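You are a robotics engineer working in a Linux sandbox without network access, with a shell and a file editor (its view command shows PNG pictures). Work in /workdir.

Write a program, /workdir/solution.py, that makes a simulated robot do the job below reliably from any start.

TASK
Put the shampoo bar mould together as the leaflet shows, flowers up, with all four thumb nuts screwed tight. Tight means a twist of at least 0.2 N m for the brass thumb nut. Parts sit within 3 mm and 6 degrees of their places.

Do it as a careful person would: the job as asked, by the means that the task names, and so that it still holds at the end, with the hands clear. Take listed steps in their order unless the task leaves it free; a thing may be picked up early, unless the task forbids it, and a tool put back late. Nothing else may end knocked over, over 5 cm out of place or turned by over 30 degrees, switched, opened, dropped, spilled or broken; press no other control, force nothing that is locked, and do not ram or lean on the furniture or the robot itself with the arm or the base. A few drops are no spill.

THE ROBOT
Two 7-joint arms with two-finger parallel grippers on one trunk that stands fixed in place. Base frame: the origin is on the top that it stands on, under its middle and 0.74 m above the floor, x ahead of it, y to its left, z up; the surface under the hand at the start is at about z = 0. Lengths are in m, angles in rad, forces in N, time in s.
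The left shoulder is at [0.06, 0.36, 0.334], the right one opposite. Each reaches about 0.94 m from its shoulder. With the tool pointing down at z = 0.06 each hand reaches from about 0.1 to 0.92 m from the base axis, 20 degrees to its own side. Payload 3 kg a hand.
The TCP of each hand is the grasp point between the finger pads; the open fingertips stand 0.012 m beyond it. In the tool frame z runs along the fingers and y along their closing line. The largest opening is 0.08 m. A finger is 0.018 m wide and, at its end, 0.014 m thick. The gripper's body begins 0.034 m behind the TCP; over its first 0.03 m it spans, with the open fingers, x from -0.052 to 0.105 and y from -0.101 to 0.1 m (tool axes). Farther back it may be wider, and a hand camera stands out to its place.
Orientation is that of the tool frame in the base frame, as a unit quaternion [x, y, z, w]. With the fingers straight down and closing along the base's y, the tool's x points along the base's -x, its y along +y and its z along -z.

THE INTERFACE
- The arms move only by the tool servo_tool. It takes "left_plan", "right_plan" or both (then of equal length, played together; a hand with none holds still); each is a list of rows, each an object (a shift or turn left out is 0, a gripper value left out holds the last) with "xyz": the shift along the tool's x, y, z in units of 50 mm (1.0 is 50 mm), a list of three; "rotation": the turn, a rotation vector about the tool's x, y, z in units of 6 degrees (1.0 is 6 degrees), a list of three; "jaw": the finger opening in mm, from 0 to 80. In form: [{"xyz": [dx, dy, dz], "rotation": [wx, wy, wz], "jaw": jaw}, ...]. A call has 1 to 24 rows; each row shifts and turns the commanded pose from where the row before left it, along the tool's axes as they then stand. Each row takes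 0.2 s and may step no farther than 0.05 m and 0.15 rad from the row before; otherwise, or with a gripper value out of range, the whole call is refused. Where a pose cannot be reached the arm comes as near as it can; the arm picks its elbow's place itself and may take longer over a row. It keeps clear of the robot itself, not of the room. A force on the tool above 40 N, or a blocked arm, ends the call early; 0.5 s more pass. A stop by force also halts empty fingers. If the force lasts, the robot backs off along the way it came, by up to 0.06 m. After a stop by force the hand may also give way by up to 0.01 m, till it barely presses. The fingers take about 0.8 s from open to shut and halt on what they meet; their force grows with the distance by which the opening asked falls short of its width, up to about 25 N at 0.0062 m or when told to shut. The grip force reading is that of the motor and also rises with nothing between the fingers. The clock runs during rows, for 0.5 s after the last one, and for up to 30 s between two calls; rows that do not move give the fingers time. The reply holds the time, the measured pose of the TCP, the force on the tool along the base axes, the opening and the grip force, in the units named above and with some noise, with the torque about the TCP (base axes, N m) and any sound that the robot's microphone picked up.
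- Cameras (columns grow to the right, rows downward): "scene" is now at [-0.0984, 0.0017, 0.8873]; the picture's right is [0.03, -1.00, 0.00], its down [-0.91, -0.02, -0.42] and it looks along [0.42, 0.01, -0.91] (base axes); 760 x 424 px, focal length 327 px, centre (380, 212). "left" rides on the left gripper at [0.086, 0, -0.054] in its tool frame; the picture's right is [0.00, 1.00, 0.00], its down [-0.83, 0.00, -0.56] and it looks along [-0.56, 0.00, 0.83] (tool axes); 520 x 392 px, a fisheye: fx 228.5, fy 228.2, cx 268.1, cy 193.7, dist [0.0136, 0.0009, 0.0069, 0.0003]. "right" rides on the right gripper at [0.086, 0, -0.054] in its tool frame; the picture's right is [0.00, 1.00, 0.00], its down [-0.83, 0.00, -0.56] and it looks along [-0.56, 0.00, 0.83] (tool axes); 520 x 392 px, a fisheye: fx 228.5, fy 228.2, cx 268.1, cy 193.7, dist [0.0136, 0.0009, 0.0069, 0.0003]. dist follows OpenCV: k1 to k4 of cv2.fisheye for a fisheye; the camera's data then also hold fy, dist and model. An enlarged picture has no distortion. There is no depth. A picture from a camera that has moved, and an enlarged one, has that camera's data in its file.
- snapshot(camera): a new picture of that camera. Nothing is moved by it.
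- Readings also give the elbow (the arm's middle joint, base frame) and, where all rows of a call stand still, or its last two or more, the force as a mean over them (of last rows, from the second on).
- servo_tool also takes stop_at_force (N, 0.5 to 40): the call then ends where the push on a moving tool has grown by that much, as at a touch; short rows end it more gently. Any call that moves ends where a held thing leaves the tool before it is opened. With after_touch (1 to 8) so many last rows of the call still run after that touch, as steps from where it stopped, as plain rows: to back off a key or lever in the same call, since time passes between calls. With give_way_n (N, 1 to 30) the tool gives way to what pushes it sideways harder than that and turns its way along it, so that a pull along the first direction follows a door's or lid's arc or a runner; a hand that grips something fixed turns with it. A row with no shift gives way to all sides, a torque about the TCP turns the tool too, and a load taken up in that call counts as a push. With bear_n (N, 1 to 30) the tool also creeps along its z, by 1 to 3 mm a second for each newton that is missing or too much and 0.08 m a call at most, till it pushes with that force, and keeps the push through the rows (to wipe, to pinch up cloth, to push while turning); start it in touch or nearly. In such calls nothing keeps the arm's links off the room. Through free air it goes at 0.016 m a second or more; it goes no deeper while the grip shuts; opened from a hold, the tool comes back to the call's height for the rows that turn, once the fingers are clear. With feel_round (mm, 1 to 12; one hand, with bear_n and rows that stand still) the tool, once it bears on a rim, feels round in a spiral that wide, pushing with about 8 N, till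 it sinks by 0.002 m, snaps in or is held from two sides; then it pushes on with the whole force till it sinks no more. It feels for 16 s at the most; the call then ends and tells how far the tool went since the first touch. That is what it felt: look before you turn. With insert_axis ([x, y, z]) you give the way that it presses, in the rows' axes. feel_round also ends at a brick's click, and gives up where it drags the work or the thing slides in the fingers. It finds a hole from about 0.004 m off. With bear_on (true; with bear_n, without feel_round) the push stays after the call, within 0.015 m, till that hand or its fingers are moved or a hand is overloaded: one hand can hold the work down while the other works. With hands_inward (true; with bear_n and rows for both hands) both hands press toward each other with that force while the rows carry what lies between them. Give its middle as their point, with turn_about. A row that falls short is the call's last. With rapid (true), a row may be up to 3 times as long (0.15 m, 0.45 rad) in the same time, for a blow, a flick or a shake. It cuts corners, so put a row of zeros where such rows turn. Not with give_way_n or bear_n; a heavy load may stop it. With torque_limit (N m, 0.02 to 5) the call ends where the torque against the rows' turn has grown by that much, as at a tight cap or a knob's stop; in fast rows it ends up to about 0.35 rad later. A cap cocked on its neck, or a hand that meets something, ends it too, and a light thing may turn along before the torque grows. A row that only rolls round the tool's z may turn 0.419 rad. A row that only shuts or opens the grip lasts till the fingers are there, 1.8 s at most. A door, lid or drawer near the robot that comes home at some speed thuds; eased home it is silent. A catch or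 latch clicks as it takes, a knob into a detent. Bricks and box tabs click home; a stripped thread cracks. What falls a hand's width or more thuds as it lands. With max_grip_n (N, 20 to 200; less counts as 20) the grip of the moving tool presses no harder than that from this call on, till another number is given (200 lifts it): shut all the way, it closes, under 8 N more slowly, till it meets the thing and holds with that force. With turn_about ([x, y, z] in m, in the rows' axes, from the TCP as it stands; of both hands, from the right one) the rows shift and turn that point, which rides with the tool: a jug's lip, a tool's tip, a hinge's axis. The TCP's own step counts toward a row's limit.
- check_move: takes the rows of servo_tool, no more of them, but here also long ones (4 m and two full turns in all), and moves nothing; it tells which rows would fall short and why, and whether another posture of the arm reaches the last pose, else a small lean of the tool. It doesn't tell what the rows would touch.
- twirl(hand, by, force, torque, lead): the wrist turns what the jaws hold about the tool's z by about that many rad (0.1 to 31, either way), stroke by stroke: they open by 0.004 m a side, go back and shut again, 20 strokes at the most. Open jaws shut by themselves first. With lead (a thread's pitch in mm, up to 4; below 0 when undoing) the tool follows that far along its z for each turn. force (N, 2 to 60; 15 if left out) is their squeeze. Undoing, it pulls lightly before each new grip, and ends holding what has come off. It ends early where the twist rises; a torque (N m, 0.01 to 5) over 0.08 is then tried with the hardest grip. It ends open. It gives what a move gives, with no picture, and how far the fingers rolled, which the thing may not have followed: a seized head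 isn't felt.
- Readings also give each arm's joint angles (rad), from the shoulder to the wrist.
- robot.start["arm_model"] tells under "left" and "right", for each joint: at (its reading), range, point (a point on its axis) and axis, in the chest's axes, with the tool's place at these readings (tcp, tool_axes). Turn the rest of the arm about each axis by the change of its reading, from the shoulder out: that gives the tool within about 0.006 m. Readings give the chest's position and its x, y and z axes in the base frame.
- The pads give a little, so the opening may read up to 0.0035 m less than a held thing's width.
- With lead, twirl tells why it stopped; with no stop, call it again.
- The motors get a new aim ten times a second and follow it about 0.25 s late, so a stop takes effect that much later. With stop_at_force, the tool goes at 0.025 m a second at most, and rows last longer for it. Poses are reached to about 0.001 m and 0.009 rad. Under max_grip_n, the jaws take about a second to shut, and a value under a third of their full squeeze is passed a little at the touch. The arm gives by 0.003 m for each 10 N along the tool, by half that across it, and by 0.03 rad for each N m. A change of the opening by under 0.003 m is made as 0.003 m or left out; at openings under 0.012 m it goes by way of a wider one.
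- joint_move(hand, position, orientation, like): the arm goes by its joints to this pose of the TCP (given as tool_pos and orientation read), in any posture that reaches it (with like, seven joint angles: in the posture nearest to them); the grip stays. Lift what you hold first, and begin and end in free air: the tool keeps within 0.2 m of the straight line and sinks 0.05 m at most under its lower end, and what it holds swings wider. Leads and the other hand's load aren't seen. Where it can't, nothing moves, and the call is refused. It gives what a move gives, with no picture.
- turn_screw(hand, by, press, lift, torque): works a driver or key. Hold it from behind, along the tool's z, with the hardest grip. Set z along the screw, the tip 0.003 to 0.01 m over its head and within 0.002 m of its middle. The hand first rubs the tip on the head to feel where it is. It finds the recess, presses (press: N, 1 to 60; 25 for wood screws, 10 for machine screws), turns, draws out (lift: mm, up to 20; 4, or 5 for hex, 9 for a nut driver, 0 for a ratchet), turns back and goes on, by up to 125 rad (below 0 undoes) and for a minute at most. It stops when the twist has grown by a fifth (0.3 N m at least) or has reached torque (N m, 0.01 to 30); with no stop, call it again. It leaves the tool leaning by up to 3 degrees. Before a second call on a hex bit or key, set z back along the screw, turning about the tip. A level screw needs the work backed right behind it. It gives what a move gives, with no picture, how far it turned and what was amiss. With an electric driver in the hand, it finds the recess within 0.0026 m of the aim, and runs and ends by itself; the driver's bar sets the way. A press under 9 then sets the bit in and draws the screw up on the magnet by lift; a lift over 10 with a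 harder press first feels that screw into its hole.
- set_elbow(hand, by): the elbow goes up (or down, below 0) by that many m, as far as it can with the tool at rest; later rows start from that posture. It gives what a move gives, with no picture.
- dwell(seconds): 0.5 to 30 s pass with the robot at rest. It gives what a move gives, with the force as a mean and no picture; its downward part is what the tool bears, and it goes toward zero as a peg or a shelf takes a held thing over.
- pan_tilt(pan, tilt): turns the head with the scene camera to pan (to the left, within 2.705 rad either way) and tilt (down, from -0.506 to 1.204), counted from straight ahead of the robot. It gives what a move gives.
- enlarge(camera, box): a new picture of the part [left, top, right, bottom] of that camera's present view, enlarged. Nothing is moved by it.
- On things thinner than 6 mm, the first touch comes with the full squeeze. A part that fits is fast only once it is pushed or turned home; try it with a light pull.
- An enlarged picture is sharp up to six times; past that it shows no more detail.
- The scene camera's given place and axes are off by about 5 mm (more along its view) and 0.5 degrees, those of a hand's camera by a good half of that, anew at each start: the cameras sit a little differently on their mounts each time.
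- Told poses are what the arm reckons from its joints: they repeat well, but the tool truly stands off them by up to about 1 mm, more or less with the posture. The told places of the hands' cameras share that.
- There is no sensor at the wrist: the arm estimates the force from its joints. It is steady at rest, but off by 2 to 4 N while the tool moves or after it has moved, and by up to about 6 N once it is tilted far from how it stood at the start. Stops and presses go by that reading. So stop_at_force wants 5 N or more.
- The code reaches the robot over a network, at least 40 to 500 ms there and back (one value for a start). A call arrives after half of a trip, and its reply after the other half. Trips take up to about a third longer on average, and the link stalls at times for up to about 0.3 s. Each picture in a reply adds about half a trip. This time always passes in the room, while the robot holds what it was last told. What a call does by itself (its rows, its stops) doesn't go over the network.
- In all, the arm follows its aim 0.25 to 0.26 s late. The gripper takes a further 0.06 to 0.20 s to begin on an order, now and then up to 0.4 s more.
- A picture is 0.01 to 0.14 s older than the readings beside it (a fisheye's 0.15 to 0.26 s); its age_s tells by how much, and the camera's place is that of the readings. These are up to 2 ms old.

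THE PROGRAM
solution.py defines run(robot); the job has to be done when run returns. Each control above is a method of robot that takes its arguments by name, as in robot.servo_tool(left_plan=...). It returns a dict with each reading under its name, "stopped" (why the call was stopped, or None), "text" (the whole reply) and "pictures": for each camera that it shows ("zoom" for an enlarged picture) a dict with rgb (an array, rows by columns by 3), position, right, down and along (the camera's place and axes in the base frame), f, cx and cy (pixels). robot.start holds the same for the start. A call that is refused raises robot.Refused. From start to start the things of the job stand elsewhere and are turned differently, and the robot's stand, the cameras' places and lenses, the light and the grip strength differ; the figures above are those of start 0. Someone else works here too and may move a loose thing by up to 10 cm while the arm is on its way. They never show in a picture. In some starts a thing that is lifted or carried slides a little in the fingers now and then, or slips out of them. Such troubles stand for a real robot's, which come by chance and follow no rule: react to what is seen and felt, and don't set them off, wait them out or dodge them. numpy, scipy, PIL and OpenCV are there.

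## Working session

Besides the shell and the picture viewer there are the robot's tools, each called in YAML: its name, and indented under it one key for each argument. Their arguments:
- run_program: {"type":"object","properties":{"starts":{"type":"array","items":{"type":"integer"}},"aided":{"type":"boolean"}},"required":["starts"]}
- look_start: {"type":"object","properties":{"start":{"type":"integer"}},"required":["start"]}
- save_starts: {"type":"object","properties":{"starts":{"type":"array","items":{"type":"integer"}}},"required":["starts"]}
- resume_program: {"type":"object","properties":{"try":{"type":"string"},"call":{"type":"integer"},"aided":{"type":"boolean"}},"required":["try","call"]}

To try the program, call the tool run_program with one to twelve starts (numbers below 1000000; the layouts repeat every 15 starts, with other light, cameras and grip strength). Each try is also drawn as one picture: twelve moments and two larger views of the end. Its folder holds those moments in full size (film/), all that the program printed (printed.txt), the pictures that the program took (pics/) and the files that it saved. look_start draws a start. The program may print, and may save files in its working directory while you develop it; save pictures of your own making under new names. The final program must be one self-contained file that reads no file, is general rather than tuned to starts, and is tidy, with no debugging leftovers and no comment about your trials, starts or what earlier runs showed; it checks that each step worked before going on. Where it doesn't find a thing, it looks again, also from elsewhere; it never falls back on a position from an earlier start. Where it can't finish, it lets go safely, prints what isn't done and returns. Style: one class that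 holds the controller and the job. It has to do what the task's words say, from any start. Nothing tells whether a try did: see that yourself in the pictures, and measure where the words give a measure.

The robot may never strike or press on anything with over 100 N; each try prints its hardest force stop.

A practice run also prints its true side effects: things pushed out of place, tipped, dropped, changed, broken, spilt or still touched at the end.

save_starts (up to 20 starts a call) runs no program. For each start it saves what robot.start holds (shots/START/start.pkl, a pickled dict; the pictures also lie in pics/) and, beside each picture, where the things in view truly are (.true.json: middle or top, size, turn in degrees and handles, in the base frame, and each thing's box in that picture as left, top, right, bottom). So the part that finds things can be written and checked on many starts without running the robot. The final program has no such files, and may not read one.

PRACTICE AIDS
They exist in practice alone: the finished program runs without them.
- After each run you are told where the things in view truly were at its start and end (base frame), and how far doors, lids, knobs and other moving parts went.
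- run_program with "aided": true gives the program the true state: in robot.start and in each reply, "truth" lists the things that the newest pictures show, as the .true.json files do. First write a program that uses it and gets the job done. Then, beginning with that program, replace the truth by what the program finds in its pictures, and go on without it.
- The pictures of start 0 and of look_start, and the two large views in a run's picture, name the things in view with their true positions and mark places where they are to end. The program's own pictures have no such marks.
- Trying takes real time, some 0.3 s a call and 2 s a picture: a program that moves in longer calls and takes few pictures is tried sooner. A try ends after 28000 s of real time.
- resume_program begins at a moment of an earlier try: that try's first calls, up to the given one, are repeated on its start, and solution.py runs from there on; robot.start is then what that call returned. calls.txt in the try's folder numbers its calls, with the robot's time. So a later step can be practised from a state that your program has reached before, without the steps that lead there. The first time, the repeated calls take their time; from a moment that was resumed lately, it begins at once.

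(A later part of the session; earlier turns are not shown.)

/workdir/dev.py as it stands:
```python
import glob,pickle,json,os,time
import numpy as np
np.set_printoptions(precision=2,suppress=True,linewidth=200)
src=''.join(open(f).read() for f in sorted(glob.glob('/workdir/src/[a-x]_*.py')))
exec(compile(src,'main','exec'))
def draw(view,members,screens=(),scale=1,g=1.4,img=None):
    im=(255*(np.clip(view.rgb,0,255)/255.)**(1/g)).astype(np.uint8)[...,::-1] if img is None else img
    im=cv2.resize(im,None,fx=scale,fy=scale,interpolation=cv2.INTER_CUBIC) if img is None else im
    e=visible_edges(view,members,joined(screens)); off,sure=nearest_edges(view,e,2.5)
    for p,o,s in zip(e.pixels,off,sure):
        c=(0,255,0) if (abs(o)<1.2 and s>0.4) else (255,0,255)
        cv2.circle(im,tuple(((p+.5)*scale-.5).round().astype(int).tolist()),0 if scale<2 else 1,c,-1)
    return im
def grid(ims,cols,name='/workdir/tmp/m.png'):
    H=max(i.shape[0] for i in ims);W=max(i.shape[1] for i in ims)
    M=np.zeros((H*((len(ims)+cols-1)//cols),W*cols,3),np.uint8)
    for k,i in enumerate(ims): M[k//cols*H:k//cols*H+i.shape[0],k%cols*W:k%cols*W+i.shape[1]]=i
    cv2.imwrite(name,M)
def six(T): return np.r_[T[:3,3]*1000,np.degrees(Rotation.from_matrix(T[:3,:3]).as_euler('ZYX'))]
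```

```bash
cd /workdir; cat src/c_edges.py src/d_search.py
```

```text
# ---------------------------------------------------------------- measuring with edges

COLOUR_AXES = np.array([[0.45, 0.9, 0.55], [0.75, -0.9, 0.55], [0.35, 0.0, -1.1]], np.float32)
STEP = 0.5


def make_lens(picture):
    return Record(pose=camera_pose(picture), dist=picture.get("dist"),
                  size=np.array(picture["rgb"].shape[1::-1]),
                  focal=np.array([picture["f"], picture.get("fy", picture["f"])]),
                  centre=np.array([picture["cx"], picture["cy"]]) - 0.5)


def make_view(picture):
    """A picture with its camera, prepared for finding edges."""
    smooth = cv2.GaussianBlur(np.asarray(picture["rgb"], np.float32), (0, 0), 0.8)
    mixed = smooth @ COLOUR_AXES
    lit = cv2.blur(smooth.max(2), (9, 9)) > 8
    grain = np.median(np.linalg.norm(np.diff(mixed, axis=1), axis=2)[lit[:, 1:]])
    usable = cv2.erode(lit.astype(np.uint8), np.ones((9, 9)), borderValue=0) > 0
    return changed(make_lens(picture), rgb=smooth, mixed=mixed, grain=max(grain, 0.5),
                   usable=usable, screens=joined([]))


def project(view, points):
    """Pixel coordinates of points in the base frame; far outside for those behind the camera."""
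    local = (points - view.pose[:3, 3]) @ view.pose[:3, :3]
    if view.dist is None:
        scale = 1 / np.maximum(local[..., 2], 1e-4)
    else:
        radius = np.hypot(local[..., 0], local[..., 1]) + 1e-9
        angle = np.arctan2(radius, local[..., 2])
        scale = angle * np.polyval([*view.dist[::-1], 1], angle ** 2) / radius
    return local[..., :2] * scale[..., None] * view.focal + view.centre


def in_sight(view, pixels):
    column, row = np.moveaxis(np.clip(pixels, 0, view.size - 1).round().astype(int), -1, 0)
    return view.usable[row, column]


def read(image, pixels):
    """The image's values at an array of pixel coordinates with at least one row."""
    pixels = pixels.astype(np.float32)
    return cv2.remap(image, pixels[..., 0], pixels[..., 1], cv2.INTER_LINEAR,
                     borderMode=cv2.BORDER_REPLICATE)


def visible_edges(view, members, screens):
    """Where the view should show clean edges of the members, a list of (shape, pose)."""
    eye = view.pose[:3, 3]
    found = []
    for index, (form, pose) in enumerate(members):
        vectors = form.edges[:, :18].reshape(-1, 6, 3) @ pose[:3, :3].T
        radius = form.edges[:, 18:]
        points = vectors[:, 0] + pose[:3, 3]
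        points += radius * unit(np.cross(vectors[:, 1], eye - points))
        facing = np.einsum("nfi,ni->nf", vectors[:, 2:4], eye - points) > 0
        pixels = project(view, points)
        keep = (facing.any(1) | (radius[:, 0] != 0)) & in_sight(view, pixels)
        points, vectors, facing, pixels = points[keep], vectors[keep], facing[keep], pixels[keep]
        slope = np.stack([project(view, points + 1e-5 * axis) - pixels for axis in np.eye(3)], 2)
        along = np.einsum("nui,ni->nu", slope, vectors[:, 1]) / 1e-5
        normal = unit(along[:, ::-1] * [1, -1])
        pull = np.einsum("nu,nui->ni", normal, slope) / 1e-5
        widths = np.abs(np.einsum("nfi,ni->nf", vectors[:, 4:6], pull))
        blurred = (facing & (widths > 0.5) & (widths < 2.5)).any(1)
        others = [placed(other.boxes, at, 0.8 * MM)
                  for number, (other, at) in enumerate(members) if number != index]
        cover = joined([placed(form.boxes, pose, -0.25 * MM), screens, view.screens] + others)
        keep = ~blurred & ~hidden(points, eye, cover)
        weight = np.minimum(1, np.linalg.norm(along, axis=1) * SPACING * MM / 3)
        found.append(np.column_stack([points, pixels, normal, pull, weight,
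                                      np.full(len(points), index), ~facing.all(1)])[keep])
    found = np.vstack(found)
    return Record(points=found[:, :3], pixels=found[:, 3:5], normal=found[:, 5:7],
                  pull=found[:, 7:10], weight=found[:, 10], member=found[:, 11],
                  outline=found[:, 12] > 0)


def contrast(view, edges, reach):
    """How much of an edge the picture shows at each step across each sample, in units of grain."""
    offsets = np.arange(-reach - STEP, reach + 1.5 * STEP, STEP)
    if not len(edges.pixels):
        return np.zeros((0, len(offsets) - 2))
    track = edges.pixels[:, None] + offsets[:, None] * edges.normal[:, None]
    along = 1.5 * edges.normal[:, None, ::-1] * [1, -1]
    before, middle, after = (read(view.mixed, track + side * along) for side in (-1, 0, 1))
    mean = (before + middle + after) / 3
    across = np.linalg.norm(mean[:, 2:] - mean[:, :-2], axis=2) / (2 * STEP)
    lengthwise = np.linalg.norm(after - before, axis=2)[:, 1:-1] / 3
    return np.maximum(across - 0.7 * lengthwise, 0) / view.grain * in_sight(view, track[:, 1:-1])


def certainty(strength):
    return strength ** 2 / (strength ** 2 + 3.0 ** 2)


def nearest_edges(view, edges, reach):
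    """For each sample, the offset of the likeliest edge in pixels and how sure that edge is."""
    profile = contrast(view, edges, reach)
    offsets = np.arange(-reach, reach + STEP / 2, STEP)[1:-1]
    before, middle, after = profile[:, :-2], profile[:, 1:-1], profile[:, 2:]
    peaks = np.where((middle > before) & (middle >= after), middle, 0)
    best = (np.sqrt(peaks) * np.exp(-(offsets / reach) ** 2)).argmax(1)
    before, middle, after, peak = (values[np.arange(len(best)), best]
                                   for values in (before, middle, after, peaks))
    fine = np.clip((after - before) / (2 * (2 * middle - before - after) + 1e-9), -0.5, 0.5)
    return offsets[best] + STEP * fine, certainty(peak)


def leverage(edges, axes, about):
    """Pixels that each sample moves across its edge for each component of a twist."""
    return np.hstack([edges.pull @ axes, np.cross(edges.points - about, edges.pull) @ axes])


def best_twist(profile, rates, weight, doubt):
    """The twist within the doubt that lays the samples on the most edges, by random search."""
    generator = np.random.default_rng(0)
    rows, middle = np.arange(len(profile)), profile.shape[1] // 2
    padded = np.pad(certainty(profile), ((0, 0), (1, 1))).astype(np.float32)
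    seeds, width = np.zeros((1, 6)), 1.0
    for blur in (5.0, 3.0, 2.0, 1.0):
        table = cv2.GaussianBlur(padded, (0, 1), blur)
        tries = seeds[generator.integers(len(seeds), size=1200)]
        tries = np.vstack([seeds, tries + generator.normal(size=tries.shape) * doubt * width])
        columns = np.clip((tries @ rates.T / STEP).round().astype(int) + middle + 1,
                          0, padded.shape[1] - 1)
        score = table[rows, columns] @ weight * (1 - 0.006 * ((tries / doubt) ** 2).sum(1))
        seeds, width = tries[np.argsort(-score)[:12]], width * 0.35
    return seeds[0]


def spread(across, up, tilt, turn):
    """How far a pose may be off, from mm and degrees."""
    return np.array([across * MM, across * MM, up * MM, tilt * DEG, tilt * DEG, turn * DEG])


def fit(views, members, pose, doubt, screens=(), axes=np.eye(3), rough=True):
    """Fit the pose of a rigid group of members, each a (shape, pose in the group), to the views.

    The doubt says how far the pose may be off, along and about the axes.
    """
    doubt, screens = np.array(doubt, float), joined(screens)
    middle = apply(members[0][1], members[0][0].middle)
    drift = np.zeros(6)

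    def edges_in(view):
        return visible_edges(view, [(form, pose @ at) for form, at in members], screens)

    for scale in (1.0, 0.4) if rough else ():
        seen = [edges_in(view) for view in views]
        rates = np.vstack([leverage(edges, axes, apply(pose, middle)) for edges in seen])
        if len(rates) < 8:
            break
        reach = int(np.clip(2 * scale * np.linalg.norm(rates * doubt, axis=1).max(), 4, 70))
        profile = np.vstack([contrast(view, edges, reach) for view, edges in zip(views, seen)])
        weight = np.concatenate([edges.weight for edges in seen])
        thin = slice(None, None, len(rates) // 500 + 1)
        twist = best_twist(profile[thin], rates[thin], weight[thin], doubt * scale)
        pose, drift = nudged(pose, twist, axes, apply(pose, middle)), drift + twist
    for reach in (4, 3, 2.5, 2.5):
        seen = [edges_in(view) for view in views]
        rates = np.vstack([leverage(edges, axes, apply(pose, middle)) for edges in seen])
        offset, sure = np.hstack([nearest_edges(view, edges, reach)
                                  for view, edges in zip(views, seen)])
        weight = np.concatenate([edges.weight for edges in seen])
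        twist = robust_step(rates, offset, weight * sure, reach / 4, drift, doubt)
        pose, drift = nudged(pose, twist, axes, apply(pose, middle)), drift + twist
    agree = sure * (np.abs(offset - rates @ twist) < 1.2)
    share = weight[:, None] * rates ** 2
    return Record(pose=pose, amount=weight.sum(), support=agree @ weight / (weight.sum() + 1e-9),
                  by_axis=agree @ share / (share.sum(0) + 1e-9))


def robust_step(rates, offset, weight, tolerance, drift, doubt):
    """The step that best explains the offsets, with outliers damped and the doubt as a prior."""
    step = np.zeros(len(doubt))
    for _ in range(5):
        trust = weight / (1 + ((offset - rates @ step) / tolerance) ** 2)
        knowledge = rates.T @ (rates * trust[:, None]) + np.diag(doubt ** -2.0)
        step = np.linalg.solve(knowledge, rates.T @ (trust * offset) - drift / doubt ** 2)
    return step


def fit_mount(views, members, pose):
    """The correction of a hand camera's told pose that makes its views of one thing agree."""
    doubt = np.array([4 * MM] * 3 + [0.5 * DEG] * 3
                      + [20 * MM, 20 * MM, 0.05 * MM, 0.05 * DEG, 0.05 * DEG, 5 * DEG])
    fits = [fit([view], members, pose, spread(5, 3, 0.3, 1.5)) for view in views]
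    seen = [visible_edges(view, [(form, found.pose @ at) for form, at in members], joined([]))
            for view, found in zip(views, fits)]
    matches = [nearest_edges(view, edges, 2.5) for view, edges in zip(views, seen)]
    weight = np.concatenate([edges.weight * sure for edges, (_, sure) in zip(seen, matches)])
    mount, drift = np.eye(4), np.zeros(12)
    for tolerance in (20, 3, 1, 0.7):
        rates, misses = [], []
        for view, found, edges, (offset, _) in zip(views, fits, seen, matches):
            camera = changed(view, pose=view.pose @ mount)
            now = Record(pull=edges.pull, points=apply(pose @ inverse(found.pose), edges.points))
            misses.append(offset + ((edges.pixels - project(camera, now.points)) * edges.normal).sum(1))
            rates.append(np.hstack([-leverage(now, camera.pose[:3, :3], camera.pose[:3, 3]),
                                    leverage(now, np.eye(3), pose[:3, 3])]))
        rates, misses = np.vstack(rates), np.concatenate(misses)
        step = robust_step(rates, misses, weight, tolerance, drift, doubt)
        mount = mount @ nudged(np.eye(4), step[:6], np.eye(3), np.zeros(3))
        pose, drift = nudged(pose, step[6:], np.eye(3), pose[:3, 3]), drift + step
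    agree = np.abs(misses - rates @ step) < 1.2
    return Record(mount=mount, pose=pose, agreement=agree @ weight / (weight.sum() + 1e-9),
                  support=min(found.support for found in fits))




# ---------------------------------------------------------------- finding things by colour
# A colour is log(red / green), log(blue / green) and log(green), each less that of the mat.

CELL = 2 * MM
BENCH = np.stack(np.meshgrid(np.arange(-0.02, 0.64, CELL), np.arange(-0.56, 0.66, CELL),
                             indexing="ij"), -1)
COLOURS = {
    "mat": ((0.0, 0.0, -0.05), (0.025, 0.04, 0.4)),
    "table": ((0.18, -0.14, 0.3), (0.03, 0.05, 0.4)),
    "light wood": ((0.37, -0.35, 0.0), (0.05, 0.08, 0.4)),
    "dark wood": ((0.39, -0.18, -0.75), (0.07, 0.09, 0.35)),
    "pink": ((0.58, 0.19, 0.0), (0.12, 0.08, 0.4)),
    "pale": ((0.105, 0.025, 0.35), (0.04, 0.045, 0.4)),
    "cloth": ((-0.5, 0.05, -0.3), (0.12, 0.06, 0.5)),
    "brass": ((0.39, -1.25, -0.3), (0.1, 0.3, 0.5)),
}
PAINT = {"base": "light wood", "flower plate": "pink", "short wall": "dark wood",
         "long wall": "light wood", "thumb nut": "brass", "clamp bar": "pale",
         "long divider": "pale", "short divider": "pale"}
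KINDS = list(PAINT)[1:]


def colours_at(views, points):
    """The colour that one camera's views show at a grid of points; NaN where none shows it."""
    total, count = np.zeros(points.shape, np.float32), np.zeros(points.shape[:2] + (1,), np.float32)
    for view in views:
        pixels = project(view, points)
        shown = np.all((pixels > 0) & (pixels < view.size - 1), axis=-1) & in_sight(view, pixels)
        total += read(view.rgb, pixels) * shown[..., None]
        count += shown[..., None]
    red, green, blue = np.moveaxis(np.log(total / np.where(count > 0, count, np.nan) + 4), -1, 0)
    return np.stack([red - green, blue - green, green], -1)


def level(height):
    return np.dstack([BENCH, np.full(BENCH.shape[:2], height)])


def mat_colour(views):
    """The mat's colour in these views: that of the greenest of the large surfaces."""
    colours = colours_at(views, level(MAT * MM)[::3, ::3]).reshape(-1, 3)
    colours = colours[np.isfinite(colours[:, 0])]
    seeds = colours[::len(colours) // 400 + 1]
    alike = np.all(np.abs(seeds[:, None, :2] - colours[:, :2]) < (0.025, 0.05), axis=2)
    counts = alike.sum(1)
    large = counts > 0.15 * counts.max()
    greenest = large & (seeds[:, 0] < seeds[large, 0].min() + 0.04)
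    return np.median(colours[alike[np.argmax(counts * greenest)]], axis=0)


def materials(colours):
    """For each name in COLOURS, how likely each of the colours is to show it."""
    likely = {name: np.exp(-0.5 * (((np.nan_to_num(colours, nan=9) - mean) / width) ** 2).sum(-1))
              for name, (mean, width) in COLOURS.items()}
    total = sum(likely.values()) + 0.002
    return {name: (value / total).astype(np.float32) for name, value in likely.items()}


def make_sight(views):
    """One camera's views of the bench, with maps of the materials at any height."""
    mat = mat_colour(views)

    def at(points):
        return materials(colours_at(views, points) - mat)

    return Record(views=views, at=at, chart=functools.cache(lambda height: at(level(height))))


def find_patch(sight, material, height):
    """A box of this height round all that shows a material, its x pointing ahead, or None."""
    area = cv2.morphologyEx((sight.chart(MAT * MM)[material] > 0.5).astype(np.uint8), cv2.MORPH_OPEN,
                            np.ones((9, 9)))
    count, labels, stats, _ = cv2.connectedComponentsWithStats(area)
    if count < 2:
        return None
    sizes = stats[:, cv2.CC_STAT_AREA] * (np.arange(count) > 0)
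    points = BENCH[(sizes > 0.1 * sizes.max())[labels]]
    yaw = wrap(cv2.minAreaRect((points / MM).astype(np.float32))[2], 90) * DEG
    local = points @ frame(yaw=yaw)[:2, :2]
    low, high = local.min(0), local.max(0)
    pose, half = frame(yaw=yaw) @ frame([*(low + high) / 2, 0]), (high - low) / 2
    limits = np.r_[np.outer(half, [-1, 1]).ravel() / MM, 0, height]
    return Record(pose=pose, boxes=placed(blocks(limits), pose))


def matches(chart, size, count):
    """The level poses where a rectangle of this size covers the chart best and stands out of it."""
    half, border = np.array(size[:2]) / 2, 6 * MM
    reach = int((np.linalg.norm(half) + 2 * border) / CELL)
    offsets = np.stack(np.mgrid[-reach:reach + 1, -reach:reach + 1], -1) * CELL
    padded = np.pad(chart, reach)
    yaws = np.arange(0, np.pi, 3 * DEG if half[0] > 20 * MM else np.pi)
    best, best_yaw = np.full(chart.shape, -1.0), np.zeros(chart.shape)
    for yaw in yaws:
        outside = (np.abs(offsets @ frame(yaw=yaw)[:2, :2]) - half).max(-1)
        inside = np.clip(0.5 - outside / CELL, 0, 1)
        ring = (outside > CELL) & (outside < CELL + border)
        kernel = (inside / inside.sum() - 0.7 * ring / ring.sum()).astype(np.float32)
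        score = cv2.matchTemplate(padded, kernel, cv2.TM_CCORR)
        best, best_yaw = np.maximum(score, best), np.where(score > best, yaw, best_yaw)
    poses = []
    while len(poses) < count and best.max() > 0.2:
        cell = np.unravel_index(best.argmax(), best.shape)
        poses.append(frame([*BENCH[cell], 0], best_yaw[cell]))
        local = np.abs((BENCH - BENCH[cell]) @ poses[-1][:2, :2])
        best[np.all(local < np.maximum(half, 9 * MM), axis=-1)] = -1
    return poses


def resting_poses(form, pose, mat):
    """How a thing may rest at this place: on the mat, on the table or tipped over the mat's edge."""
    centre = apply(pose, form.middle)
    local = apply(inverse(mat.pose), centre)[:2]
    side = np.argmax(np.abs(local) - mat.half)
    beyond, outward = abs(local[side]) - mat.half[side], np.sign(local[side]) * mat.pose[:3, side]
    flat = frame(centre * [1, 1, 0], heading(pose))
    extent = (corners(placed(form.boxes, flat)) @ outward).max() - centre @ outward
    margin, poses = 6 * MM, []
    if beyond < margin:
        poses.append(shifted(flat, MAT * MM * UP))
    if beyond > extent - margin:
        poses.append(flat)
    if -margin < beyond < extent + margin:
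        tilt = np.arcsin(min(MAT * MM / (extent + np.clip(beyond, MM, extent)), 0.65))
        tipped = nudged(flat, np.r_[0, 0, 0, tilt * np.cross(UP, outward)], np.eye(3),
                        apply(flat, form.middle))
        poses.append(grounded(form, tipped))
    return poses


def tilt_of(pose):
    return np.arccos(min(pose[2, 2], 1))


def sureness(found):
    """How well a picture bears out a fit, as a whole and in the least sure of its level ways."""
    return (found.support + found.by_axis[[0, 1, 5]].min()) / 2 * min(found.amount / 25, 1)


def fit_resting(views, form, pose, mat, across, screens):
    """The best fit of a thing that lies about near this pose."""
    members, fits = [(form, np.eye(4))], []
    for start in resting_poses(form, pose, mat):
        tipped = tilt_of(start) > 0.1 * DEG
        doubt = spread(across, 1 if tipped else 0.4, tilt_of(start) / DEG / 6 + 0.4, across / 2)
        fits.append(fit(views, members, start, doubt, screens, frame(yaw=heading(pose))[:3, :3]))
    best = max(fits, key=sureness)
    if best.support > 0.45 and best.by_axis[0] < 0.55:
        doubt = spread(0.3, 0.2, 0.1, 0.1) + [2.5 * across * MM, 0, 0, 0, 0, 0]
        fits.append(fit(views, members, best.pose, doubt, screens, best.pose[:3, :3]))
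    return max(fits, key=sureness)


def paint_share(sight, kind, pose):
    """The share of a thing's top that shows its colour at this pose."""
    shares = np.stack(np.mgrid[-0.4:0.4:9j, -0.3:0.3:3j, 1:1:1j], -1)[:, :, 0]
    return sight.at(apply(pose, shares * SHAPES[kind].size))[PAINT[kind]].mean()


def likely_places(sight, kind, count, alike):
    """Level poses where a thing's colour is seen and isn't that of the boxes that look alike."""
    size, eye = SHAPES[kind].size, sight.views[0].pose[:3, 3]
    height = round(MAT * MM + size[2] * (0.7 if "divider" in kind else 0.95), 3)
    foot = sight.chart(MAT * MM)
    chart = np.minimum(sight.chart(height)[PAINT[kind]], 1 - foot["mat"] - foot["table"])
    shown = chart > 0.1
    chart[shown] *= ~hidden(eye + (level(height)[shown] - eye) * eye[2] / (eye[2] - height), eye, alike)
    return matches(chart, size, count)


def find_room(sight):
    """The mat, the surfaces that things lie on and what else the hands have to keep clear of."""
    patch, cloth = find_patch(sight, "mat", MAT), find_patch(sight, "cloth", 50)
    pad, sheet = SHAPES["mat"], SHAPES["leaflet"]
    mat = patch and fit(sight.views, [(pad, np.eye(4))], patch.pose, spread(6, 0.1, 0.05, 0.5))
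    if not mat or mat.support < 0.25:
        raise RuntimeError("the mat isn't seen")
    mat.half = pad.size[:2] / 2
    behind = mat.pose @ frame([mat.half[0] + 6 * MM, 0, 0], 90 * DEG, 0, 30 * DEG)
    leaflet = placed(sheet.boxes, fit(sight.views, [(sheet, np.eye(4))], behind,
                                      spread(8, 0.1, 0.2, 1)).pose, MM)
    back, end = mat.half / MM
    fences = blocks([(back + 210, 800, -800, 800, 0, 1000), (-800, 800, end + 175, end + 400, 0, 130),
                     (-800, 800, -end - 245, -end - 400, 0, 1000)])
    table = blocks([(-500, 1000, -1000, 1000, -50, 0)])
    return Record(mat=mat, bench=joined([placed(pad.boxes, mat.pose), table]), leaflet=leaflet,
                  fixtures=joined([leaflet, placed(fences, mat.pose)] + ([cloth.boxes] if cloth else [])))
```

```bash
cd /workdir; cat tmp/around.sh; cat tmp/sv.py; cat show.py; for s in 135 136 138 139 141 143 144 149; do echo == $s; cat runs/019_start$s/printed.txt | cut -c1-200; done
```

```text
#!/bin/bash
# around.sh run first last : log lines between calls
awk -v a=$2 -v b=$3 '/^  [0-9]+ [0-9.]+s /{c=$1} c>=a && c<=b' /workdir/runs/$1*/log.txt | grep -v "find_parts" | sed -e 's/stopped in row \([0-9]*\) ([a-z]* hand): the force on the tool changed.*/row \1 force/' -e 's/  */ /g' -e "s/'stop_at_force'/saf/" | cut -c1-${W:-200}
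# sv.py rundir view numbers : raw views
from show import *
run=glob.glob('/workdir/runs/'+sys.argv[1]+'*')[0]
ims=[]
for n in sys.argv[2:]:
    p=load(run,int(n)); im=(255*(p['rgb']/255.)**(1/1.4)).astype(np.uint8)[...,::-1].copy()
    s=float(os.environ.get('S',1)); im=cv2.resize(im,None,fx=s,fy=s,interpolation=cv2.INTER_AREA if s<1 else cv2.INTER_CUBIC)
    cv2.putText(im,n,(5,20),0,0.7,(0,255,255),2); ims.append(im)
grid(ims,int(os.environ.get('C',3)))
# show.py run fitnumbers... : draws fits
from dev import *
import sys
def load(run,n):
    p=pickle.load(open(f'{run}/v{n:03d}.pkl','rb')); p['rgb']=cv2.imdecode(p['jpg'],1); return p
def getfit(run,k):
    f=pickle.load(open(run+'/fits.pkl','rb'))[k]
    views=[]
    for n,pose,sc in f['views']:
        v=make_view(load(run,n)); v.tool=v.pose.copy(); v.pose=pose; v.screens=sc; views.append(v)
    return f,views,[(SHAPES[k],a) for k,a in f['members']]
if __name__=='__main__':
    run=glob.glob('/workdir/runs/%03d_*'%int(sys.argv[1]))[0]; ims=[]
    for a in sys.argv[2:]:
        im=None
        for k in a.split('+'):
            f,views,mem=getfit(run,int(k))
            im=draw(views[0],[(s,f['result']@at) for s,at in mem],f['screens'],scale=float(os.environ.get('S',1.5)),img=im)
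        ims.append(im)
    grid(ims,int(os.environ.get('C',2)))
== 135
mishap at call 64 fill flower plate : the arm was held up on its way
mishap at call 96 fill flower plate : no flower plate is found that can be taken
mishap at call 127 fill flower plate : no flower plate is found that can be taken
mishap at call 158 fill flower plate : no flower plate is found that can be taken
mishap at call 189 fill flower plate : no flower plate is found that can be taken
mishap at call 220 fill flower plate : no flower plate is found that can be taken
Stopped, as no flower plate is found that can be taken. Not done: fit a flower plate; fit a short wall; fit a short wall; fit a long wall; fit a long wall; fit a long divider; fit a short divider; fit
fitted 1 calls 221 views 104 time 408.6
== 136
mishap at call 71 fill flower plate : the flower plate isn't where it was
mishap at call 232 fill short divider : the short divider isn't where it was
mishap at call 288 fill short divider : the short divider doesn't sit in its place
mishap at call 352 fill clamp bar : the clamp bar doesn't stay in its place
mishap at call 375 fill clamp bar : the clamp bar doesn't stay in its place
mishap at call 392 fill clamp bar : the clamp bar doesn't stay in its place
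fitted 15 calls 693 views 215 time 1100.7
== 138
mishap at call 287 fill clamp bar : the clamp bar doesn't go in
mishap at call 373 fill thumb nut : the thumb nut isn't where it was
mishap at call 383 fill thumb nut : the thumb nut isn't where it was
fitted 15 calls 644 views 186 time 1141.3
== 139
mishap at call 229 fill clamp bar : the clamp bar can't be fitted as it is held
mishap at call 249 fill clamp bar : the clamp bar isn't where it was
mishap at call 357 fill thumb nut : the hand was held up on its way
mishap at call 368 fill thumb nut : the hand was held up on its way
mishap at call 381 fill thumb nut : the hand was held up on its way
fitted 15 calls 674 views 194 time 1131.4
== 141
mishap at call 199 fill long divider : the long divider doesn't go in
mishap at call 336 fill thumb nut : the thumb nut isn't where it was
mishap at call 436 screw thumb nut : the hand was held up at a thumb nut
mishap at call 447 screw thumb nut : the hand was held up on its way
mishap at call 458 screw thumb nut : the hand was held up on its way
mishap at call 477 screw thumb nut : the hand was held up on its way
recovery failed at call 484 the base isn't seen
recovery failed at call 489 the base isn't seen
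Stopped, as the base isn't seen. Not done: tighten a thumb nut; tighten a thumb nut; fit a thumb nut; run down a thumb nut; fit a thumb nut; tighten a thumb nut; tighten a thumb nut
fitted 13 calls 489 views 153 time 703.0
== 143
mishap at call 52 fill flower plate : the flower plate isn't where it was
mishap at call 343 fill thumb nut : the thumb nut isn't where it was
mishap at call 442 fill thumb nut : the thumb nut isn't where it was
mishap at call 452 fill thumb nut : the thumb nut isn't where it was
mishap at call 508 fill thumb nut : the thumb nut isn't where it was
mishap at call 520 fill thumb nut : the thumb nut isn't where it was
mishap at call 562 fill thumb nut : the hand was held up on its way
mishap at call 601 fill thumb nut : there is no room to grip the thumb nut
mishap at call 636 fill thumb nut : there is no room to grip the thumb nut
mishap at call 673 fill thumb nut : there is no room to grip the thumb nut
QUIT too many mishaps
fitted 14 calls 673 views 206 time 1153.2
== 144
mishap at call 207 fill long divider : the hand was held up on its way
mishap at call 264 fill short divider : the short divider doesn't sit in its place
mishap at call 313 fill short divider : the short divider doesn't go in
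mishap at call 371 fill short divider : the short divider doesn't go in
mishap at call 432 fill short divider : the short divider doesn't go in
mishap at call 489 fill short divider : the short divider doesn't go in
mishap at call 528 fill short divider : the short divider doesn't go in
Stopped, as the short divider doesn't go in. Not done: fit a short divider; fit a short divider; fit a clamp bar; fit a clamp bar; fit a thumb nut; run down a thumb nut; fit a thumb nut; tighten a thu
fitted 7 calls 538 views 174 time 846.7
== 149
mishap at call 38 fill flower plate : the arm was held up on its way
mishap at call 83 fill flower plate : the hand was held up on its way
mishap at call 116 fill flower plate : no flower plate is found that can be taken
mishap at call 147 fill flower plate : no flower plate is found that can be taken
mishap at call 178 fill flower plate : no flower plate is found that can be taken
mishap at call 209 fill flower plate : no flower plate is found that can be taken
Stopped, as no flower plate is found that can be taken. Not done: fit a flower plate; fit a flower plate; fit a short wall; fit a short wall; fit a long wall; fit a long wall; fit a long divider; fit 
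fitted 0 calls 210 views 99 time 387.3
```

```bash
cd /workdir; W=260 tmp/around.sh 019_start138 366 400
```

```text
 367 590.0s servo r [ 147.9 165.9 101.3 -115.5 0.1 -0.1] w 34.0 F [-1.2 1.3 1.7] T [0.01, -0.09, 0.14] {saf: 10} 
 368 591.4s servo r [ 148.6 165.7 161.6 -115.5 0.1 -0.1] w 34.0 F [ 0.2 -0.3 0.4] T [0.06, 0.02, 0.08] 
DONE screw thumb nut fitted 12 call 368 t 591 real 336 s
TAKE thumb nut [ 215.3 -125.9 8.2 -0. -0. -0. ] left grip [ 0. 0. 14.5 135. 0. 0. ] roll 0 cost 1.5 open 40/40 drop 0.0 goal [398.2 -9.7 8.1 0.3 -0. 0. ]
 369 595.7s servo r [ 147.9 166. 209.7 -115.5 0.1 -0.1] w 34.0 F [-1.1 -0.1 1. ] T [-0.04, -0.08, 0.09] 
 370 600.5s joint r [ 533.8 -386.9 598.1 2.4 4.5 8.9] w 34.0 F [0.1 0.1 0.4] T [-0.1, 0.23, 0.09] 
 371 605.1s joint l [ 214.8 -125.5 209.7 134.9 -0.2 0.1] w 34.7 F [-0.5 0.6 0.5] T [0.0, -0.22, 0.03] {'unlike': [0.14, 0.0, -0.14, 0.0, 0.02, 0.0, -0.01]} 
 372 606.9s servo l [ 215.5 -125.9 82.5 135. -0.2 0.1] w 48.5 F [-0.7 1.4 -0.2] T [-0.02, -0.22, -0.02] 
 fit#279 v114 measure_loose thumb nut [ 214.5 -125.3 8.2 -0. 0. 0. ] d [-0.8 0.6 0. 0. 0. -0. ] sup 0.53 sure 0.39 n 46 truth-est [-0.5 0.3 -0.2] yaw 72.0 tilt 0
 fit#280 v114 measure_loose thumb nut [ 214.5 -125.3 8.3 -0. 0. 0. ] d [-0. 0. 0. 0. 0. 0.] sup 0.53 sure 0.38 n 46 truth-est [-0.5 0.3 -0.3] yaw 72.0 tilt 0
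MISHAP the thumb nut isn't where it was [([0.148, 0.166, 0.095], 95.0, 0), ([0.214, -0.125, 0.015], 72.0, 0), ([0.251, -0.285, 0.015], -4.0, 0), ([0.213, -0.191, 0.015], -146.0, 0)]
 374 608.7s servo l [ 214.7 -125.5 209.9 135. -0.1 0. ] w 48.5 F [-0.3 1.3 -0.8] T [-0.22, -0.24, 0.0] 
 375 613.3s joint l [533.8 388. 598.3 -2.4 4.4 -8.9] w 48.5 F [0. 0.6 0.1] T [-0.17, -0.32, 0.09] 
 fit#281 v115,116,117,118 find_base base [271.7 142.7 8.5 -47.5 -0.1 0.1] d [-0.2 -1.9 0.3 -0. -0.1 -0.3] sup 0.89 sure 0.87 n 2281 truth-est [ 0.4 0.3 -0.4] yaw -0.5 tilt 0
SURVEY missing []
 thumb nut [ 215.2 -125.9 8.2 0. -0. -0. ] truth-est [-1.2 0.9 -0.2] yaw 72.0 tilt 0
 thumb nut [ 214.7 -191.9 8.2 -0. -0. -0. ] truth-est [-1.7 0.9 -0.2] yaw 34.0 tilt 0
 thumb nut [ 253.2 -285.6 8.2 0. -0. -0. ] truth-est [-2.2 0.6 -0.2] yaw -4.0 tilt 0
TAKE thumb nut [ 215.2 -125.9 8.2 0. -0. -0. ] left grip [ 0. 0. 14.5 135. 0. 0. ] roll 0 cost 0.0 open 40/40 drop 0.0 goal [398.2 -9.7 8.1 0.3 -0. 0. ]
 381 624.2s joint l [ 214.9 -125.8 209.6 135.1 0.1 -0.1] w 48.5 F [-0.9 1.1 0.6] T [-0.05, -0.2, 0.12] {'unlike': [0.15, 0.0, -0.15, 0.0, 0.01, -0.0, -0.0]} 
 382 626.0s servo l [ 215.3 -126.4 82.6 135.2 0.1 -0.1] w 48.5 F [-0.4 1.1 -0.2] T [-0.13, -0.21, 0.04] 
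 fit#289 v119 measure_loose thumb nut [ 214.7 -125. 8.2 -0. 0. -0. ] d [-0.6 1. 0. -0. 0. -0. ] sup 0.59 sure 0.45 n 46 truth-est [-0.7 -0.1 -0.2] yaw 72.0 tilt 0
 fit#290 v119 measure_loose thumb nut [ 214.6 -125. 8.2 -0. 0. -0. ] d [-0.1 -0. -0. -0. 0. -0. ] sup 0.59 sure 0.44 n 46 truth-est [-0.6 -0. -0.2] yaw 72.0 tilt 0
MISHAP the thumb nut isn't where it was [([0.148, 0.166, 0.095], 95.0, 0), ([0.214, -0.125, 0.015], 72.0, 0), ([0.251, -0.285, 0.015], -4.0, 0), ([0.213, -0.191, 0.015], -146.0, 0)]
 384 627.8s servo l [ 215.3 -125.7 210.4 135.2 0.2 -0.2] w 48.5 F [ 0.2 1.7 -0.3] T [-0.13, -0.22, -0.06] 
 385 632.5s joint l [533.8 387.3 598.6 -2.5 4.4 -9.1] w 48.5 F [-1. 0.4 -0.7] T [-0.08, -0.4, -0.04] 
 fit#291 v120,121,122,123 find_base base [271.7 142.7 8.5 -47.5 -0.1 0.1] d [ 0. 0. 0.3 -0. -0.1 -0. ] sup 0.89 sure 0.87 n 2281 truth-est [ 0.4 0.3 -0.4] yaw -0.5 tilt 0
SURVEY missing []
 thumb nut [ 215.2 -125.9 8.2 0. -0. -0. ] truth-est [-1.2 0.9 -0.2] yaw 72.0 tilt 0
 thumb nut [ 214.7 -191.8 8.2 0. -0. -0. ] truth-est [-1.7 0.8 -0.2] yaw 34.0 tilt 0
 thumb nut [ 253.2 -285.7 8.2 0. -0. -0. ] truth-est [-2.2 0.6 -0.2] yaw -4.0 tilt 0
TAKE thumb nut [ 215.2 -125.9 8.2 0. -0. -0. ] left grip [ 0. 0. 14.5 135. 0. 0. ] roll 0 cost 0.0 open 40/40 drop 0.0 goal [398.2 -9.7 8.1 0.3 -0. 0. ]
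 391 643.5s joint l [ 215.1 -125.9 209.6 135. -0.1 0. ] w 48.5 F [-0.2 0.7 -0.2] T [0.05, -0.37, 0.12] {'unlike': [0.15, 0.0, -0.14, -0.0, 0.02, -0.0, -0.01]} 
 392 645.3s servo l [ 214.8 -125.9 82.7 135.1 -0.1 0.1] w 48.5 F [-0.2 0.8 -0.1] T [-0.06, -0.07, 0.11] 
 fit#299 v124 measure_loose thumb nut [ 214.7 -125.1 8.2 -0. -0. -0. ] d [-0.5 0.9 0. -0. -0. -0. ] sup 0.60 sure 0.49 n 46 truth-est [-0.7 0.1 -0.2] yaw 72.0 tilt 0
 fit#300 v124 measure_loose thumb nut [ 213.7 -190.8 8.2 0. 0. 0. ] d [-1. 1. -0. 0. 0. -0.] sup 0.78 sure 0.77 n 50 truth-est [-0.7 -0.2 -0.2] yaw 34.0 tilt 0
 fit#301 v124 measure_loose thumb nut [ 214. -191.1 6.2 0.6 -27.5 -1.9] d [-5.3 0.7 -0.6 -1.8 13. -0.5] sup 0.35 sure 0.26 n 43 truth-est [ 2.2 -0.1 2.6] yaw 33.4 tilt 0
 394 647.4s servo l [ 214.9 -124.6 47.7 135.1 -0.1 0.1] w 40.6 F [ 0. 0.3 -0.1] T [-0.21, -0.06, 0.02] 
 fit#302 v125 measure_loose thumb nut [ 214.9 -124.6 8.2 -0. -0. -0.1] d [ 0.2 0.5 -0. -0.1 -0. -0. ] sup 0.75 sure 0.69 n 49 truth-est [-0.9 -0.4 -0.2] yaw 72.0 tilt 0
 fit#303 v125 measure_loose thumb nut [ 214. -123.5 6.8 -8.9 -21. 13. ] d [-5.2 1.5 -0. 12.5 18.6 -2.1] sup 0.36 sure 0.28 n 44 truth-est [ 2.7 -0.3 1.8] yaw 80.9 tilt 0
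 396 649.8s servo l [ 214.8 -124.5 22.4 135.1 -0.1 0.1] w 40.6 F [0.9 0.3 0.5] T [-0.08, -0.05, 0.15] {saf: 8} 
 397 651.0s servo l [ 214.8 -124.5 22.6 135.1 0. 0.1] w 24.8 F [1.1 0.4 0.7] T [-0.07, -0.05, 0.14] 
 398 652.5s servo l [ 214.8 -124. 38. 135.1 0. 0.1] w 24.8 F [ 0.4 0.6 -1.1] T [0.07, -0.01, -0.11] {saf: 15} 
 399 653.9s servo l [ 215. -124.5 83.2 135.1 0. 0.1] w 24.8 F [-0.2 0.9 0. ] T [-0.12, -0.3, -0.06] 
 400 655.3s servo l [ 215.5 -124. 210. 135.1 -0.1 0.1] w 24.8 F [0.4 0.6 0.2] T [-0.06, -0.15, -0.15] 
```

```bash
cd /workdir; export PYTHONPATH=$PYTHONPATH:.; sed -i "s|run=glob.glob('/workdir/runs/%03d_\*'%int(sys.argv\[1\]))\[0\]|run=glob.glob('/workdir/runs/'+sys.argv[1]+'*')[0]|" show.py; cat dev.py | head -60; S=2 python show.py 019_start138 279 300
```

```text
import glob,pickle,json,os,time
import numpy as np
np.set_printoptions(precision=2,suppress=True,linewidth=200)
src=''.join(open(f).read() for f in sorted(glob.glob('/workdir/src/[a-x]_*.py')))
exec(compile(src,'main','exec'))
def draw(view,members,screens=(),scale=1,g=1.4,img=None):
    im=(255*(np.clip(view.rgb,0,255)/255.)**(1/g)).astype(np.uint8)[...,::-1] if img is None else img
    im=cv2.resize(im,None,fx=scale,fy=scale,interpolation=cv2.INTER_CUBIC) if img is None else im
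    e=visible_edges(view,members,joined(screens)); off,sure=nearest_edges(view,e,2.5)
    for p,o,s in zip(e.pixels,off,sure):
        c=(0,255,0) if (abs(o)<1.2 and s>0.4) else (255,0,255)
        cv2.circle(im,tuple(((p+.5)*scale-.5).round().astype(int).tolist()),0 if scale<2 else 1,c,-1)
    return im
def grid(ims,cols,name='/workdir/tmp/m.png'):
    H=max(i.shape[0] for i in ims);W=max(i.shape[1] for i in ims)
    M=np.zeros((H*((len(ims)+cols-1)//cols),W*cols,3),np.uint8)
    for k,i in enumerate(ims): M[k//cols*H:k//cols*H+i.shape[0],k%cols*W:k%cols*W+i.shape[1]]=i
    cv2.imwrite(name,M)
def six(T): return np.r_[T[:3,3]*1000,np.degrees(Rotation.from_matrix(T[:3,:3]).as_euler('ZYX'))]
```

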